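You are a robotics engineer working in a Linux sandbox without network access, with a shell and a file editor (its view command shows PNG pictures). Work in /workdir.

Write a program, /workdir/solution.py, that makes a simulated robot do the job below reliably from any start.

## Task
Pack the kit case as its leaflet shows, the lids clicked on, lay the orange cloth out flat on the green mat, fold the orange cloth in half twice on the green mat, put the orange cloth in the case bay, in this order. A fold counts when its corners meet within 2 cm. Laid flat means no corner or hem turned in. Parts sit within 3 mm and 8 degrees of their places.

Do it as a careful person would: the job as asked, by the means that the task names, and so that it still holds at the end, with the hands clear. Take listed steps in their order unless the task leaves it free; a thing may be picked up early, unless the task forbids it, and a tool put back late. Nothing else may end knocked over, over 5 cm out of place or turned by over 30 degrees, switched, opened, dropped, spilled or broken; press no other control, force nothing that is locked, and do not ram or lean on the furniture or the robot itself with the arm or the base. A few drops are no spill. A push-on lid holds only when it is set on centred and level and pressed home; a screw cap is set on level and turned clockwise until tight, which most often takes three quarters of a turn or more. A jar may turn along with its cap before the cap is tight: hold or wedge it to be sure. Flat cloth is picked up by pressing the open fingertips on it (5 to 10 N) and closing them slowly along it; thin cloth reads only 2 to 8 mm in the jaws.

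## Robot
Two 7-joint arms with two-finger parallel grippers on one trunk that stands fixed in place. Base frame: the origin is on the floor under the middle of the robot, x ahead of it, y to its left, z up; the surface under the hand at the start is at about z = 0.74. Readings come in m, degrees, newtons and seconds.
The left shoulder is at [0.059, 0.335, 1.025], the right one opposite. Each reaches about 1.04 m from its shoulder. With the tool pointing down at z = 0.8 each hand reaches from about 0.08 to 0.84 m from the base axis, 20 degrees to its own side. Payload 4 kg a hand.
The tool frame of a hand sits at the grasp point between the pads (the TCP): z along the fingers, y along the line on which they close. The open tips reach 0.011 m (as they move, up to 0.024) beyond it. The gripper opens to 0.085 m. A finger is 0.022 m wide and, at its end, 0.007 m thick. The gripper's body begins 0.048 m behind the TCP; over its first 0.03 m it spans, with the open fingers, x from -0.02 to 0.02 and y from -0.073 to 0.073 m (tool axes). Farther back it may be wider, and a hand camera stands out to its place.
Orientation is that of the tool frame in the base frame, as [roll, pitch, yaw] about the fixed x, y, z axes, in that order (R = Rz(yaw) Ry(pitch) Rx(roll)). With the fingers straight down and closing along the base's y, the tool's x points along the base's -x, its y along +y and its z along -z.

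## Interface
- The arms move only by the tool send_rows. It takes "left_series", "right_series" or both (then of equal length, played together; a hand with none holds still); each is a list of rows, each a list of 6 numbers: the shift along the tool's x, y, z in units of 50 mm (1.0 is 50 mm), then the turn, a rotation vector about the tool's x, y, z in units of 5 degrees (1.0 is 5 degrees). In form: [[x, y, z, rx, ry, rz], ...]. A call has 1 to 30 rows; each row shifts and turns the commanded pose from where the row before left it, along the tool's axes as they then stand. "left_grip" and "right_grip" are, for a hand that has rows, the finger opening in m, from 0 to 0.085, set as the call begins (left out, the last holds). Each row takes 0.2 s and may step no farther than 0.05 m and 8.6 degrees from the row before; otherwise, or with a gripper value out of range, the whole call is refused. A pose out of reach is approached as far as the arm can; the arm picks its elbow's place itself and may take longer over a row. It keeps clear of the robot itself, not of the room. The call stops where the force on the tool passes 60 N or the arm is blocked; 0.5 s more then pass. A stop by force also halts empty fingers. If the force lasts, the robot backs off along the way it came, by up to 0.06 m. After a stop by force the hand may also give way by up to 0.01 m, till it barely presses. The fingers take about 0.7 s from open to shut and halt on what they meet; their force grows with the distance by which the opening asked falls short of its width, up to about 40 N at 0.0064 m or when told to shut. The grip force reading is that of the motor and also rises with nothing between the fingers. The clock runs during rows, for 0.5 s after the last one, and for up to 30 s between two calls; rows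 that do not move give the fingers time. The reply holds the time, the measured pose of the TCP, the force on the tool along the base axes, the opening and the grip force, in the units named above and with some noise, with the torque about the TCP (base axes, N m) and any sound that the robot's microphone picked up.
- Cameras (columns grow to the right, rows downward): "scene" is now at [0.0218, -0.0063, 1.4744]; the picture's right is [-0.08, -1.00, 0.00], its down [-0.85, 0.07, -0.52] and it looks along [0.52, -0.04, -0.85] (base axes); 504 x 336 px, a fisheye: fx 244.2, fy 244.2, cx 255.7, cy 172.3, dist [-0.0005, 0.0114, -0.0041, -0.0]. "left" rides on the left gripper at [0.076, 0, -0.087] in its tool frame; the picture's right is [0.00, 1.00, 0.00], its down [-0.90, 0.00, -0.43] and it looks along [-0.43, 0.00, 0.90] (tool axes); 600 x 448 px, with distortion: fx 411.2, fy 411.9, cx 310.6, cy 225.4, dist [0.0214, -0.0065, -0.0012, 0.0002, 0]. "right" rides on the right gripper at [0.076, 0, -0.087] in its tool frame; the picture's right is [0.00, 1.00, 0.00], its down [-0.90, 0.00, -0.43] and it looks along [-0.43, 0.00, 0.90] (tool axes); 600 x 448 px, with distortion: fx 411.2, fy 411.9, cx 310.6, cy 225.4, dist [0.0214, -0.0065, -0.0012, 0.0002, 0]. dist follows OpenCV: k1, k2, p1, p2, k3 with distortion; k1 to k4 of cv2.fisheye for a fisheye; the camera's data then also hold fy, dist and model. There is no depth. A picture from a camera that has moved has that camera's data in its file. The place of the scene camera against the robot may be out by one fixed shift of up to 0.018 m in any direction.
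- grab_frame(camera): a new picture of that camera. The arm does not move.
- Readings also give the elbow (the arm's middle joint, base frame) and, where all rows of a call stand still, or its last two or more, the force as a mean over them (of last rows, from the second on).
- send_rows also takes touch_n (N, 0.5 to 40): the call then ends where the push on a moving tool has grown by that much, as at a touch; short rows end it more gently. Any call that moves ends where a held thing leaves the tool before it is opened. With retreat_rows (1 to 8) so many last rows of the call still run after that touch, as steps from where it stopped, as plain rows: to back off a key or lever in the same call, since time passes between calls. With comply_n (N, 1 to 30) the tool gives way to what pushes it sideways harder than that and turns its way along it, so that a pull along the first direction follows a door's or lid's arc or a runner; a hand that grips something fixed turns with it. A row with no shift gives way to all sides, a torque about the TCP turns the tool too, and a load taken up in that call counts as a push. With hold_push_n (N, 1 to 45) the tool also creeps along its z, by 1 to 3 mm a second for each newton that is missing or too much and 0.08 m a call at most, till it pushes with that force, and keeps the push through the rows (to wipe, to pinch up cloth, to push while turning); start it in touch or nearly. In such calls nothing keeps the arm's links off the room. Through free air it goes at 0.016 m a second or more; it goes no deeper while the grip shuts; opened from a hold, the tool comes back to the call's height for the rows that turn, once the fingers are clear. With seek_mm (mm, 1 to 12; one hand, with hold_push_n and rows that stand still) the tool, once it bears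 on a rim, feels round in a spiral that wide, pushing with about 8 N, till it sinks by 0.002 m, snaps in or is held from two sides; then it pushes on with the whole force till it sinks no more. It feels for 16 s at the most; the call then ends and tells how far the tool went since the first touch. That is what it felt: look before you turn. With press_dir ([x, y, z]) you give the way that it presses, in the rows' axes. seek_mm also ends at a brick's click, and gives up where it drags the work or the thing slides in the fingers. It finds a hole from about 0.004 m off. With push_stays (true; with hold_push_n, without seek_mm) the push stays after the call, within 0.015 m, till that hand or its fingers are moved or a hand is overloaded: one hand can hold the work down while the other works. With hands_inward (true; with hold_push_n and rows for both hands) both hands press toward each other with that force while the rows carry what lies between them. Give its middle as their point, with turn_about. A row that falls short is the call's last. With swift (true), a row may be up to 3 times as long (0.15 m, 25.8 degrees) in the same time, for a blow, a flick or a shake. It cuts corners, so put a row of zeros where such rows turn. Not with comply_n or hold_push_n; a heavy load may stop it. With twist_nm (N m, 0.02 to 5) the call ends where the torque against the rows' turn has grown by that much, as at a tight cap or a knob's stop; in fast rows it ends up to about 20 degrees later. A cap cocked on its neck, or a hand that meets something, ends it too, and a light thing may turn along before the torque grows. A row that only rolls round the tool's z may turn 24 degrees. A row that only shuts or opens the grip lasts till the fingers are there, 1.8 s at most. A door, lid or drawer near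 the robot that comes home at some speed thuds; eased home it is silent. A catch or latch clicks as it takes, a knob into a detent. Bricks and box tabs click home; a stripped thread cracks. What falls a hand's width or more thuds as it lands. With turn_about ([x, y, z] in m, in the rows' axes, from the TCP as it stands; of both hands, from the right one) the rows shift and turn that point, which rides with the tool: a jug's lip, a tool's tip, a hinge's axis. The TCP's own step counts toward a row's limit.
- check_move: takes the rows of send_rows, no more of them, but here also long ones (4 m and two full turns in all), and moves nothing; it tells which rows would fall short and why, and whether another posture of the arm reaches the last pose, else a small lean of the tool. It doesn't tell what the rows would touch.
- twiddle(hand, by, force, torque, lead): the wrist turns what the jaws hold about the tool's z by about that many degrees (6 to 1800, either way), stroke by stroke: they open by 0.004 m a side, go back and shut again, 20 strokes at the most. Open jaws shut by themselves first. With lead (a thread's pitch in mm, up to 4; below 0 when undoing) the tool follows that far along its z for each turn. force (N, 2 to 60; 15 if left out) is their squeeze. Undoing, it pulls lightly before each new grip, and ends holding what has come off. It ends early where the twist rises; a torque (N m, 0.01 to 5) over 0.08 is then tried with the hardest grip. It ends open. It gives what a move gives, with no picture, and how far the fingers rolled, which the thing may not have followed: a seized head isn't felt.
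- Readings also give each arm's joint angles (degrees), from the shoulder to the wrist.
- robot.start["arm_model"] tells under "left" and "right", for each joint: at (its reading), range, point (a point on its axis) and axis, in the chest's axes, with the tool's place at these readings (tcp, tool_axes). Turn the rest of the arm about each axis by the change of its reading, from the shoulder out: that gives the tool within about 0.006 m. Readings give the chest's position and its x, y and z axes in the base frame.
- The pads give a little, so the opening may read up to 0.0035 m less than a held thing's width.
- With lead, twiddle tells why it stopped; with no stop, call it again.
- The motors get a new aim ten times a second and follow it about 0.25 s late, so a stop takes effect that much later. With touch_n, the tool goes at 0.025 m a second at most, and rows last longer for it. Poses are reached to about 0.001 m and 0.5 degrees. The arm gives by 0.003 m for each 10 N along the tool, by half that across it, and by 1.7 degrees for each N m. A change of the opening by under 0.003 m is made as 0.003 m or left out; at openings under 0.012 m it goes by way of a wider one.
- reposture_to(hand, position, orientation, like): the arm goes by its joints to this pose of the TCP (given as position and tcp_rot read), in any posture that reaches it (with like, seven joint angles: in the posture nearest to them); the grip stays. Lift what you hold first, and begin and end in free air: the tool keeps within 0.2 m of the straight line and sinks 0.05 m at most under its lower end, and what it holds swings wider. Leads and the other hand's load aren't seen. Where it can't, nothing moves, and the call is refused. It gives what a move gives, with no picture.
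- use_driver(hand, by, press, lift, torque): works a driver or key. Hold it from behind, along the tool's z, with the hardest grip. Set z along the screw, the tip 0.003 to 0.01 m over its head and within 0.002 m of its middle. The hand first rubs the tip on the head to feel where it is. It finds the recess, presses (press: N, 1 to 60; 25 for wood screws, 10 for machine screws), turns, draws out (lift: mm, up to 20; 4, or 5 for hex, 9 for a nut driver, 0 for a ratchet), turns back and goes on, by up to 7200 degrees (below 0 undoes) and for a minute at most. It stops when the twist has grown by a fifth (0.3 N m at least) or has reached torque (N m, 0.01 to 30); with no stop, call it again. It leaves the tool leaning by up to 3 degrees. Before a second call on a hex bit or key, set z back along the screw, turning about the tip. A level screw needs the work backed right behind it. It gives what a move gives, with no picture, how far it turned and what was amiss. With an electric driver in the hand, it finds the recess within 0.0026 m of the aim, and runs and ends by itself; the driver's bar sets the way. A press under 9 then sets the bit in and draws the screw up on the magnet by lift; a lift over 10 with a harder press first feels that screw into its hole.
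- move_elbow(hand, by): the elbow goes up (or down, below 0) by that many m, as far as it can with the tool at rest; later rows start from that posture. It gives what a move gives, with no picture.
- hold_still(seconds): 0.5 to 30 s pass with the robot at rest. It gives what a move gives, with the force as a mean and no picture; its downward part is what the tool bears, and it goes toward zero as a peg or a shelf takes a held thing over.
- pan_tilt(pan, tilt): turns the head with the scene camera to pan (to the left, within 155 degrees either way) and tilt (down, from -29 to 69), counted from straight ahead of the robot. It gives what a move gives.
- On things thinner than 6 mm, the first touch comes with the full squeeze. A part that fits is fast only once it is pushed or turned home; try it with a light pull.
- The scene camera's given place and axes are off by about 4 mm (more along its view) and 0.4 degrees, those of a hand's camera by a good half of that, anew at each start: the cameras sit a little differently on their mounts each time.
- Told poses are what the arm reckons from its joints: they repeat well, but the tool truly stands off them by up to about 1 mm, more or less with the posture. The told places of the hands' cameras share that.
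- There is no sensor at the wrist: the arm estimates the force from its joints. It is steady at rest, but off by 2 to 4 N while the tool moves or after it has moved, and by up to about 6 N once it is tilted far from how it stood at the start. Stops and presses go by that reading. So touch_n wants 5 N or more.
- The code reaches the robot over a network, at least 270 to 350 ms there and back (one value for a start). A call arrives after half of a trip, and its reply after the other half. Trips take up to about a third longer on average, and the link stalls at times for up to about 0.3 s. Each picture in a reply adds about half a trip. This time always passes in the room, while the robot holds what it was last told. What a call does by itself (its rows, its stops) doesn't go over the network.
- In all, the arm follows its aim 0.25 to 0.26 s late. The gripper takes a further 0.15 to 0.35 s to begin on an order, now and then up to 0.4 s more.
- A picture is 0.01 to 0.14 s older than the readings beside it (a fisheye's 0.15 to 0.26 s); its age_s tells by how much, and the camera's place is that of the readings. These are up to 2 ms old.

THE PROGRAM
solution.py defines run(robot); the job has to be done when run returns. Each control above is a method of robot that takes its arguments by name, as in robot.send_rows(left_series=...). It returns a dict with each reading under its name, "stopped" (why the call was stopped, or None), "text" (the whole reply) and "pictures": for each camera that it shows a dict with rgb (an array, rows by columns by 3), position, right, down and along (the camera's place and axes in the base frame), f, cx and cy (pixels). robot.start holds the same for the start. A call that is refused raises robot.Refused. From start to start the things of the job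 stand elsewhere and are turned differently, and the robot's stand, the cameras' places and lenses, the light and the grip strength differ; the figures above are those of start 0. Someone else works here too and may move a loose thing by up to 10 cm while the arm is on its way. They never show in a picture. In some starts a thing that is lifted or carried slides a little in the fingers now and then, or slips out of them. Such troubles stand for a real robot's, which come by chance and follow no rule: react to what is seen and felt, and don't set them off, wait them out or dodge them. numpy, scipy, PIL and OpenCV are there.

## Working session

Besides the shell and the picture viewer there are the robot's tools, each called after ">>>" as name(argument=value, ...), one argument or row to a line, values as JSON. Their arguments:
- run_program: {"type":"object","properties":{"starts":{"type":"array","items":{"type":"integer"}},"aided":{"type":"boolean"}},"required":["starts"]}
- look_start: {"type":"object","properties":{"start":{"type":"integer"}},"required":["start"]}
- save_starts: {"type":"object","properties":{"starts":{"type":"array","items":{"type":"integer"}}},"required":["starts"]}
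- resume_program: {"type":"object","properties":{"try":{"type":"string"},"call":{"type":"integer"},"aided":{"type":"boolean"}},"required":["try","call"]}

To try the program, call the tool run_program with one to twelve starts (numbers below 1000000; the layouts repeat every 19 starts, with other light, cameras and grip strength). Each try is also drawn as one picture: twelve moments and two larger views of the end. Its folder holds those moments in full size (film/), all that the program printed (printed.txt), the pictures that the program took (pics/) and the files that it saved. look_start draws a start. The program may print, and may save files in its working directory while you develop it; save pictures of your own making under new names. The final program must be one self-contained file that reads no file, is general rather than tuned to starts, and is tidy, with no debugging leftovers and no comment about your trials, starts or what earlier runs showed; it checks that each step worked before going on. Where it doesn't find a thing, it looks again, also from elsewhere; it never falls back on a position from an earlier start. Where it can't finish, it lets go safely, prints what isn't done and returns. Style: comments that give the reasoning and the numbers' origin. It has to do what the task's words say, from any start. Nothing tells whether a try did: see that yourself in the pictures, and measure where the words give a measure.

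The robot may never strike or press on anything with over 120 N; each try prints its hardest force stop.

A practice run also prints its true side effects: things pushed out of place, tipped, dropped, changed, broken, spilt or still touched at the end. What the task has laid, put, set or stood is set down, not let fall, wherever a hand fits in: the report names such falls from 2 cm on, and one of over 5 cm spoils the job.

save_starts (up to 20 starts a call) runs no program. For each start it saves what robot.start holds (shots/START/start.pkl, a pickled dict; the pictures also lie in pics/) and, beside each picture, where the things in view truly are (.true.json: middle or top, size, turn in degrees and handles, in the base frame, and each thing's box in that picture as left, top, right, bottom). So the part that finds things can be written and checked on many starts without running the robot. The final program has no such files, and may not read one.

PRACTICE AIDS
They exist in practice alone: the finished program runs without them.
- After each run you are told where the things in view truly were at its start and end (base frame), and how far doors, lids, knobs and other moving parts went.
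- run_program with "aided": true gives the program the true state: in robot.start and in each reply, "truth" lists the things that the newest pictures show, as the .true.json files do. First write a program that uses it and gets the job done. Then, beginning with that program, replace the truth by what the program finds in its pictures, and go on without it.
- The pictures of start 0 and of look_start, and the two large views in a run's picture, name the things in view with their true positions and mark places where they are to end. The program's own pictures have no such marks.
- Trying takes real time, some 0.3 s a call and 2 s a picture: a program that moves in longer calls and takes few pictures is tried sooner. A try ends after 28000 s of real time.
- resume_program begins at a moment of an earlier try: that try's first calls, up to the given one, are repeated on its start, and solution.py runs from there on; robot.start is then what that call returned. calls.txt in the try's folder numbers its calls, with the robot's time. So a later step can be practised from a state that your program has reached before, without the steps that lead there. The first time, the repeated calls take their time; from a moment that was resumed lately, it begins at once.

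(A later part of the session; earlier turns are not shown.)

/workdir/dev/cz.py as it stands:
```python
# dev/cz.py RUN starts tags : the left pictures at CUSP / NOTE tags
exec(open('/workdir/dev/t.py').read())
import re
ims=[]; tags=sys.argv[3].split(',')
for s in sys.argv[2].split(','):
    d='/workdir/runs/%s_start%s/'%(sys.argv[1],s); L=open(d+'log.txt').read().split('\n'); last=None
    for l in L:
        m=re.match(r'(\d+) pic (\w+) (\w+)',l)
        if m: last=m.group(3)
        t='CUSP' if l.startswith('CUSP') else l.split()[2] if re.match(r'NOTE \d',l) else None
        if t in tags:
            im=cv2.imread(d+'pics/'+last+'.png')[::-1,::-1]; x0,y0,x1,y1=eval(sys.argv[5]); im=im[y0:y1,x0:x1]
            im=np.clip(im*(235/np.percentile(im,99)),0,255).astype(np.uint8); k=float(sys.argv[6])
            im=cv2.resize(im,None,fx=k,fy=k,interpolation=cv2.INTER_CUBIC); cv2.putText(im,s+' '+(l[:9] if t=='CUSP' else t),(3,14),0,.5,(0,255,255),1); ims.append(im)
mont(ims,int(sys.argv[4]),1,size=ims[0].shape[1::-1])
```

```bash
cd /workdir; for d in runs/071_start*; do echo "== $d"; grep -h "NOTE [0-9]\|GRIP\|SHEET\|BAY\|TROUBLE\|STEP\|END" $d/log.txt | awk '/NOTE.*tent/{f=1} f||/TROUBLE|STEP/' | grep -v "tent\|closed\|creased\|pinned" | cut -c1-120 | sed 's/  */ /g'; done
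```

```text
== runs/071_start100
GRIP [0.0061]
GRIP lifted [0.0061, 0.0038]
NOTE 308 pinched at 656 -38 741 -111 -0 1 | -110 0 0 | 110 -0 0 | 102 -2 2 top 63 spread 221
NOTE 313 laid at 504 22 742 0 0 2 | -2 -0 0 | 2 0 0 | 8 -2 -1 top 24 spread 9
NOTE 320 clear at 504 19 742 0 0 2 | -2 -1 0 | 2 1 -0 | 8 -1 -0 top 16 spread 10
SHEET 0.256 [ 0.5656 -0.0652] -89.0 [0.1802 0.1279] 0.0052
GRIP [0.0099]
NOTE 341 right at 506 26 741 0 0 2 | -2 -0 0 | 2 0 0 | 8 -2 0 top 24 spread 10
NOTE 344 raised at 507 28 742 0 0 2 | -2 -0 0 | 2 0 -0 | 8 -2 -0 top 44 spread 10
NOTE 347 half at 506 28 741 0 0 2 | -2 -0 0 | 2 0 0 | 10 -2 0 top 44 spread 11
GRIP 0.0067
NOTE 352 ploughed at 496 24 742 -0 0 2 | -2 -0 0 | 2 0 -0 | 8 -2 -0 top 44 spread 10
NOTE 354 hang at 608 22 798 -5 -0 7 | -1 -0 0 | 1 0 0 | 8 -4 3 top 183 spread 14
NOTE 358 down at 708 334 749 2 -2 3 | -0 -0 1 | 0 0 -1 | 2 -2 -2 top 43 spread 5
NOTE 361 open at 708 334 749 0 -0 3 | -0 -0 1 | 0 0 -1 | 2 -2 -2 top 36 spread 5
NOTE 363 bay at 708 334 749 2 -0 3 | -0 -0 1 | 0 0 -1 | 2 -2 -2 top 20 spread 5
BAY [0.1745 0.1267] 0.0033 [-0.0211 -0.0221]
== runs/071_start103
TROUBLE the fingers met something on their way to the red pot
GRIP [0.0067]
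GRIP lifted [0.0019, 0.0048]
NOTE 351 thin at 540 -48 741 206 26 1 | -4 0 0 | 4 -0 0 | 242 -22 0 top 64 spread 247
GRIP [0.0035]
GRIP lifted [0.0035, 0.0045]
NOTE 366 pinched at 658 -62 741 -112 16 1 | -106 12 0 | 106 -12 0 | 72 34 0 top 83 spread 220
END real time up
== runs/071_start108
TROUBLE the red pot is not in the jaws
GRIP [0.0051]
GRIP lifted [0.0051, 0.0031]
NOTE 339 pinched at 554 -88 741 -110 -4 1 | -108 -0 0 | 108 0 0 | 100 0 10 top 66 spread 218
NOTE 345 laid at 488 -27 742 -0 -1 2 | -2 0 0 | 2 0 -0 | 16 2 -0 top 24 spread 17
NOTE 352 clear at 492 -26 742 -2 -2 2 | -2 0 0 | 2 -0 -0 | 16 2 -0 top 18 spread 20
SHEET 0.255 [ 0.5511 -0.114 ] 89.3 [0.1782 0.129 ] 0.0038
GRIP [0.0037]
NOTE 373 right at 494 -24 742 -4 -2 2 | -2 0 0 | 2 0 -0 | 16 2 -0 top 26 spread 20
NOTE 376 raised at 496 -18 742 -4 -2 2 | -2 0 0 | 2 -0 -0 | 16 -0 -0 top 38 spread 20
NOTE 379 half at 498 -16 742 -4 -1 2 | -2 0 0 | 2 0 -0 | 18 0 -0 top 38 spread 21
GRIP [0.0044]
NOTE 384 ploughed at 486 -15 742 -4 -1 2 | -2 0 0 | 2 0 -0 | 18 1 -0 top 38 spread 21
NOTE 386 hang at 584 -18 802 -12 -2 2 | -10 -0 1 | 10 0 -1 | 16 -6 5 top 184 spread 28
NOTE 390 down at 612 300 748 -2 -4 2 | -0 -0 1 | 0 0 -1 | 14 -2 -1 top 44 spread 18
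NOTE 393 open at 614 300 748 -2 -4 2 | -0 -0 0 | 0 0 -0 | 14 -2 -0 top 32 spread 17
NOTE 395 bay at 614 300 748 -3 -4 2 | -1 -0 1 | 1 0 -1 | 14 -2 -1 top 22 spread 18
END real time up
== runs/071_start114
TROUBLE the yellow lid is not in the jaws
GRIP [0.006]
GRIP lifted [0.006, 0.0064]
NOTE 324 pinched at 506 -140 741 -112 -2 2 | -112 -2 0 | 112 2 0 | 98 -9 21 top 68 spread 223
NOTE 330 laid at 488 -76 742 -1 -2 2 | -2 -2 0 | 2 2 0 | 8 -0 -1 top 25 spread 10
NOTE 337 clear at 487 -79 741 -2 -1 2 | -2 -1 0 | 2 1 0 | 9 0 0 top 16 spread 11
SHEET 0.259 [ 0.5508 -0.1646] -88.1 [0.1787 0.1304] 0.0046
GRIP [0.0043]
NOTE 360 right at 490 -72 741 -2 -0 2 | -2 -0 0 | 2 0 0 | 8 -2 0 top 20 spread 11
NOTE 363 raised at 490 -70 741 -2 -0 2 | -2 -0 0 | 2 0 0 | 8 -2 0 top 34 spread 11
NOTE 366 half at 488 -70 741 -2 -0 2 | -2 -0 0 | 2 0 0 | 10 -2 0 top 34 spread 12
GRIP [0.0071]
NOTE 371 ploughed at 474 -76 741 0 2 1 | -3 -0 0 | 3 0 0 | 14 -0 0 top 34 spread 17
NOTE 373 hang at 593 -76 788 -12 4 9 | -1 0 1 | 1 -0 -1 | 8 -12 2 top 175 spread 27
END real time up
== runs/071_start119
TROUBLE the yellow pot is not in the jaws
GRIP [0.0039]
GRIP lifted [0.0039, 0.0031]
NOTE 312 pinched at 656 -36 741 -109 -4 3 | -110 -2 0 | 110 2 0 | 102 -0 3 top 64 spread 220
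NOTE 317 laid at 508 23 742 -0 -1 6 | -2 0 0 | 2 0 -0 | 12 -3 -0 top 25 spread 14
NOTE 324 clear at 512 21 742 -2 -2 4 | -2 0 0 | 2 0 -0 | 14 0 -0 top 19 spread 16
SHEET 0.252 [ 0.5688 -0.0664] 89.1 [0.1786 0.1273] 0.0053
GRIP [0.0036]
NOTE 345 right at 512 24 742 -1 -1 4 | -1 0 0 | 1 0 -0 | 14 -1 -0 top 25 spread 16
NOTE 348 raised at 514 31 742 -2 -2 4 | -2 0 0 | 2 0 -0 | 14 -3 -0 top 37 spread 17
NOTE 351 half at 516 34 742 -0 -2 2 | -2 0 0 | 2 0 -0 | 16 -4 -0 top 38 spread 17
GRIP [0.0044]
NOTE 356 ploughed at 504 35 742 -0 -2 2 | -2 0 0 | 2 0 -0 | 16 -3 -0 top 38 spread 18
NOTE 358 hang at 611 32 803 -10 -5 3 | -1 0 1 | 1 0 -1 | 11 -12 6 top 184 spread 22
NOTE 362 down at 713 350 748 -1 -6 5 | 0 -0 1 | 0 0 -1 | 13 -8 -1 top 45 spread 16
NOTE 368 open at 714 351 748 -2 -4 4 | -0 0 1 | 0 0 -1 | 12 -9 -1 top 32 spread 16
NOTE 370 bay at 714 351 748 -2 -4 4 | -0 0 1 | 0 0 -1 | 12 -9 -1 top 23 spread 15
BAY [0.173 0.1261] 0.0037 [-0.0178 -0.0139]
== runs/071_start120
TROUBLE the cloth is not in the jaws
== runs/071_start121
GRIP [0.0036]
GRIP lifted [0.0024, 0.004]
NOTE 302 thin at 660 -88 741 -216 -1 0 | -10 3 0 | 10 -3 0 | -212 1 0 top 66 spread 225
GRIP [0.0052]
GRIP lifted [0.0052, 0.004]
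NOTE 317 pinched at 554 -100 741 -110 4 1 | -108 6 0 | 108 -6 0 | 98 -4 2 top 87 spread 217
NOTE 323 laid at 489 -29 742 -1 1 2 | -2 0 0 | 2 0 -0 | 12 -4 -0 top 25 spread 15
NOTE 330 clear at 488 -30 742 -2 0 2 | -2 0 0 | 2 -0 -0 | 14 -2 -0 top 17 spread 17
SHEET 0.257 [ 0.55 -0.1145] -88.5 [0.1786 0.1297] 0.0048
GRIP [0.0048]
NOTE 351 right at 490 -28 742 -0 0 2 | -2 0 0 | 2 0 -0 | 14 -3 -0 top 22 spread 17
NOTE 354 raised at 490 -24 742 -0 0 2 | -2 0 0 | 2 -0 -0 | 14 -4 -0 top 36 spread 18
NOTE 357 half at 492 -20 742 -2 0 2 | -2 0 0 | 2 -0 -0 | 14 -4 -0 top 36 spread 17
GRIP [0.0068]
NOTE 362 ploughed at 474 -26 742 0 0 2 | -2 0 0 | 2 -0 -0 | 14 -4 -0 top 36 spread 17
NOTE 364 hang at 584 -32 788 -6 4 14 | -2 0 2 | 2 -0 -2 | 4 -10 2 top 177 spread 20
NOTE 368 down at 606 287 749 5 2 2 | 0 1 1 | 0 -1 -1 | 1 -5 -2 top 37 spread 9
NOTE 371 open at 606 287 749 5 2 2 | 0 1 1 | 0 -1 -1 | 1 -5 -2 top 31 spread 9
NOTE 373 bay at 606 287 749 6 2 2 | 0 1 1 | 0 -1 -1 | 1 -5 -2 top 21 spread 9
BAY [0.1758 0.1271] 0.0057 [-0.018 -0.024]
== runs/071_start122
== runs/071_start128
GRIP [0.0033]
GRIP lifted [0.0033, 0.0048]
NOTE 325 thin at 497 -36 744 222 0 -3 | 1 -0 -1 | -1 0 1 | 217 0 -1 top 64 spread 223
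GRIP [0.0041]
GRIP lifted [0.0041, 0.0048]
NOTE 337 pinched at 608 -46 742 -111 0 2 | -110 -2 1 | 110 2 -1 | 107 0 1 top 85 spread 221
NOTE 342 laid at 486 19 744 0 1 4 | -0 -2 3 | 0 2 -3 | 16 2 -3 top 25 spread 18
NOTE 349 clear at 492 8 744 -0 -0 5 | -0 -2 3 | 0 2 -3 | 16 4 -3 top 22 spread 19
SHEET 0.256 [ 0.5629 -0.0709] -83.9 [0.1792 0.1292] 0.006
GRIP [0.0037]
NOTE 370 right at 493 12 744 1 -0 5 | -1 -2 3 | 1 2 -3 | 17 2 -3 top 28 spread 19
NOTE 373 raised at 494 18 744 0 -0 4 | -1 -2 4 | 1 2 -4 | 17 2 -4 top 40 spread 20
NOTE 376 half at 496 22 744 0 -0 4 | -1 -2 4 | 1 2 -4 | 17 2 -4 top 41 spread 20
GRIP 0.0041
NOTE 381 ploughed at 484 14 744 1 -0 4 | -1 -2 4 | 1 2 -4 | 17 2 -2 top 41 spread 19
NOTE 383 hang at 581 14 802 -6 -4 2 | -5 -4 2 | 5 4 -2 | 6 -4 0 top 185 spread 14
NOTE 387 down at 656 338 753 -2 -3 3 | -0 -4 1 | 0 4 -1 | 6 -3 -4 top 43 spread 10
END real time up
== runs/071_start129
GRIP [0.0053]
GRIP lifted [0.0053, 0.0039]
NOTE 307 pinched at 508 -36 742 -108 -3 2 | -110 -1 0 | 110 1 -0 | 106 0 2 top 66 spread 220
NOTE 313 laid at 490 24 744 2 -2 3 | -2 -2 2 | 2 2 -2 | 12 2 -3 top 25 spread 16
NOTE 320 clear at 491 24 744 2 -3 4 | -2 -1 2 | 2 1 -2 | 15 2 -2 top 18 spread 18
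SHEET 0.26 [ 0.5535 -0.0639] -89.7 [0.1788 0.1307] 0.0046
GRIP [0.0064]
NOTE 341 right at 492 29 744 2 -3 4 | -2 -1 2 | 2 1 -2 | 16 1 -2 top 25 spread 19
NOTE 344 raised at 492 32 744 2 -4 4 | -2 -0 2 | 2 0 -2 | 16 -0 -2 top 37 spread 19
NOTE 347 half at 492 34 743 2 -4 3 | -2 -0 2 | 2 0 -2 | 16 -0 -2 top 37 spread 18
GRIP 0.0084
NOTE 352 arched at 477 28 744 4 -4 4 | -2 -0 2 | 2 0 -2 | 15 0 -2 top 37 spread 18
NOTE 359 raised at 474 30 744 5 -2 4 | -2 -0 2 | 2 0 -2 | 15 0 -2 top 52 spread 18
NOTE 362 half at 471 31 744 5 -3 4 | -2 -1 2 | 2 1 -2 | 16 0 -2 top 52 spread 19
GRIP 0.0112
NOTE 367 arched at 460 24 745 13 -0 1 | -2 -0 4 | 2 0 -4 | 16 2 -4 top 52 spread 20
NOTE 374 raised at 458 24 745 16 0 0 | -2 -0 4 | 2 0 -4 | 16 0 -4 top 66 spread 19
NOTE 377 half at 456 24 746 16 0 -0 | -2 -1 4 | 2 1 -4 | 16 1 -4 top 66 spread 19
GRIP 0.0039
NOTE 382 ploughed at 453 22 746 18 4 -0 | -1 -0 4 | 1 0 -4 | 15 0 -4 top 65 spread 20
NOTE 384 hang at 575 16 788 -1 2 24 | -5 -2 2 | 5 2 -2 | 13 -9 2 top 178 spread 28
END real time up
== runs/071_start130
TROUBLE the red lid is not in the jaws
GRIP [0.0048]
GRIP lifted [0.0044, 0.004]
NOTE 316 pinched at 505 -138 741 -106 -1 3 | -111 0 0 | 111 0 0 | 111 -2 4 top 68 spread 222
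NOTE 322 laid at 490 -76 744 3 -2 4 | -1 0 0 | 1 -0 -0 | 7 -2 -2 top 30 spread 9
NOTE 329 clear at 488 -76 744 3 -2 4 | -1 0 0 | 1 -0 -0 | 9 -0 -2 top 16 spread 10
SHEET 0.255 [ 0.5509 -0.1629] 89.9 [0.1775 0.1294] 0.0049
GRIP [0.0044]
NOTE 350 right at 488 -74 744 2 -2 4 | -0 0 0 | 0 -0 -0 | 10 -2 -2 top 30 spread 11
NOTE 353 raised at 490 -70 744 2 -2 4 | -0 0 0 | 0 -0 -0 | 10 -2 -2 top 41 spread 11
NOTE 356 half at 490 -68 744 3 -2 4 | -1 0 0 | 1 -0 -0 | 10 -2 -2 top 41 spread 12
GRIP 0.0044
NOTE 361 ploughed at 480 -68 744 4 -5 4 | 0 0 0 | 0 0 -0 | 9 -1 -2 top 41 spread 10
NOTE 363 hang at 582 -77 790 -12 -10 13 | -1 -2 1 | 1 2 -1 | 9 -5 -1 top 180 spread 26
NOTE 367 down at 557 239 750 3 -6 4 | -1 -1 0 | 1 1 -0 | 1 -2 -2 top 39 spread 8
NOTE 373 open at 558 240 750 1 -6 4 | -1 -0 0 | 1 0 -0 | 1 -2 -2 top 35 spread 7
NOTE 375 bay at 558 240 750 3 -4 4 | -1 -0 0 | 1 0 -0 | 1 -2 -2 top 25 spread 8
BAY [0.1716 0.1228] 0.0051 [-0.0222 -0.025 ]
== runs/071_start132
GRIP [0.0032]
GRIP lifted [0.0027, 0.0032]
NOTE 333 thin at 495 -88 742 225 -2 0 | 1 -1 -0 | -1 1 0 | 218 0 4 top 64 spread 226
GRIP [0.0027]
GRIP lifted [0.0027, 0.0032]
NOTE 345 thin at 496 -102 741 214 15 1 | -2 -3 0 | 2 3 0 | 214 14 5 top 85 spread 217
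GRIP [0.0032]
GRIP lifted [0.0027, 0.0032]
NOTE 358 pinched at 612 -97 742 -104 7 -1 | -100 3 0 | 100 -3 0 | 98 -6 4 top 105 spread 204
NOTE 363 laid at 484 -36 742 8 8 0 | -1 -4 2 | 1 4 -2 | 18 2 -2 top 27 spread 20
END real time up
```

```bash
cd /workdir; python dev/cz.py 071 130,119,100,121,108,128,129,114 pinned,raised,half,ploughed,hang,down,open,bay 8 190,80,520,290 0.72; cp v/a.png v/b.png; for d in runs/071_start*; do awk -v d=$d '/PACKED/{p=t} /^[0-9]+ [lr] /{for(i=1;i<=NF;i++) if($i=="t"){t=$(i+2); c=$(i+1)}} /^SHEET (1.0|0.99)/{f=1} f&&/^SHEET 0.[45]/&&!g{g=t; gc=c} /^SHEET/{n++} END{print d, "packed",p,"fold1",g,gc,"end",t,c,"steps",n}' $d/log.txt; done
```

```text
runs/071_start100 packed 473 fold1 1265 569.9 end 2351 769.1 steps 9
runs/071_start103 packed 506 fold1 1766 652.1 end 2494 750.0 steps 10
runs/071_start108 packed 525 fold1 1612 631.4 end 2497 794.3 steps 10
runs/071_start114 packed 547 fold1 1334 598.2 end 2460 778.1 steps 9
runs/071_start119 packed 531 fold1 1320 590.4 end 2372 789.7 steps 9
runs/071_start120 packed 462 fold1 2468 792.2 end 2491 803.6 steps 11
runs/071_start121 packed 455 fold1 1131 525.2 end 2389 743.5 steps 8
runs/071_start122 packed 469 fold1 2366 772.4 end 2499 819.5 steps 13
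runs/071_start128 packed 441 fold1 1372 603.8 end 2493 774.5 steps 12
runs/071_start129 packed 511 fold1 1274 559.8 end 2488 757.3 steps 9
runs/071_start130 packed 509 fold1 1265 578.8 end 2292 781.4 steps 9
runs/071_start132 packed 476 fold1 1576 616.5 end 2492 738.9 steps 11
```

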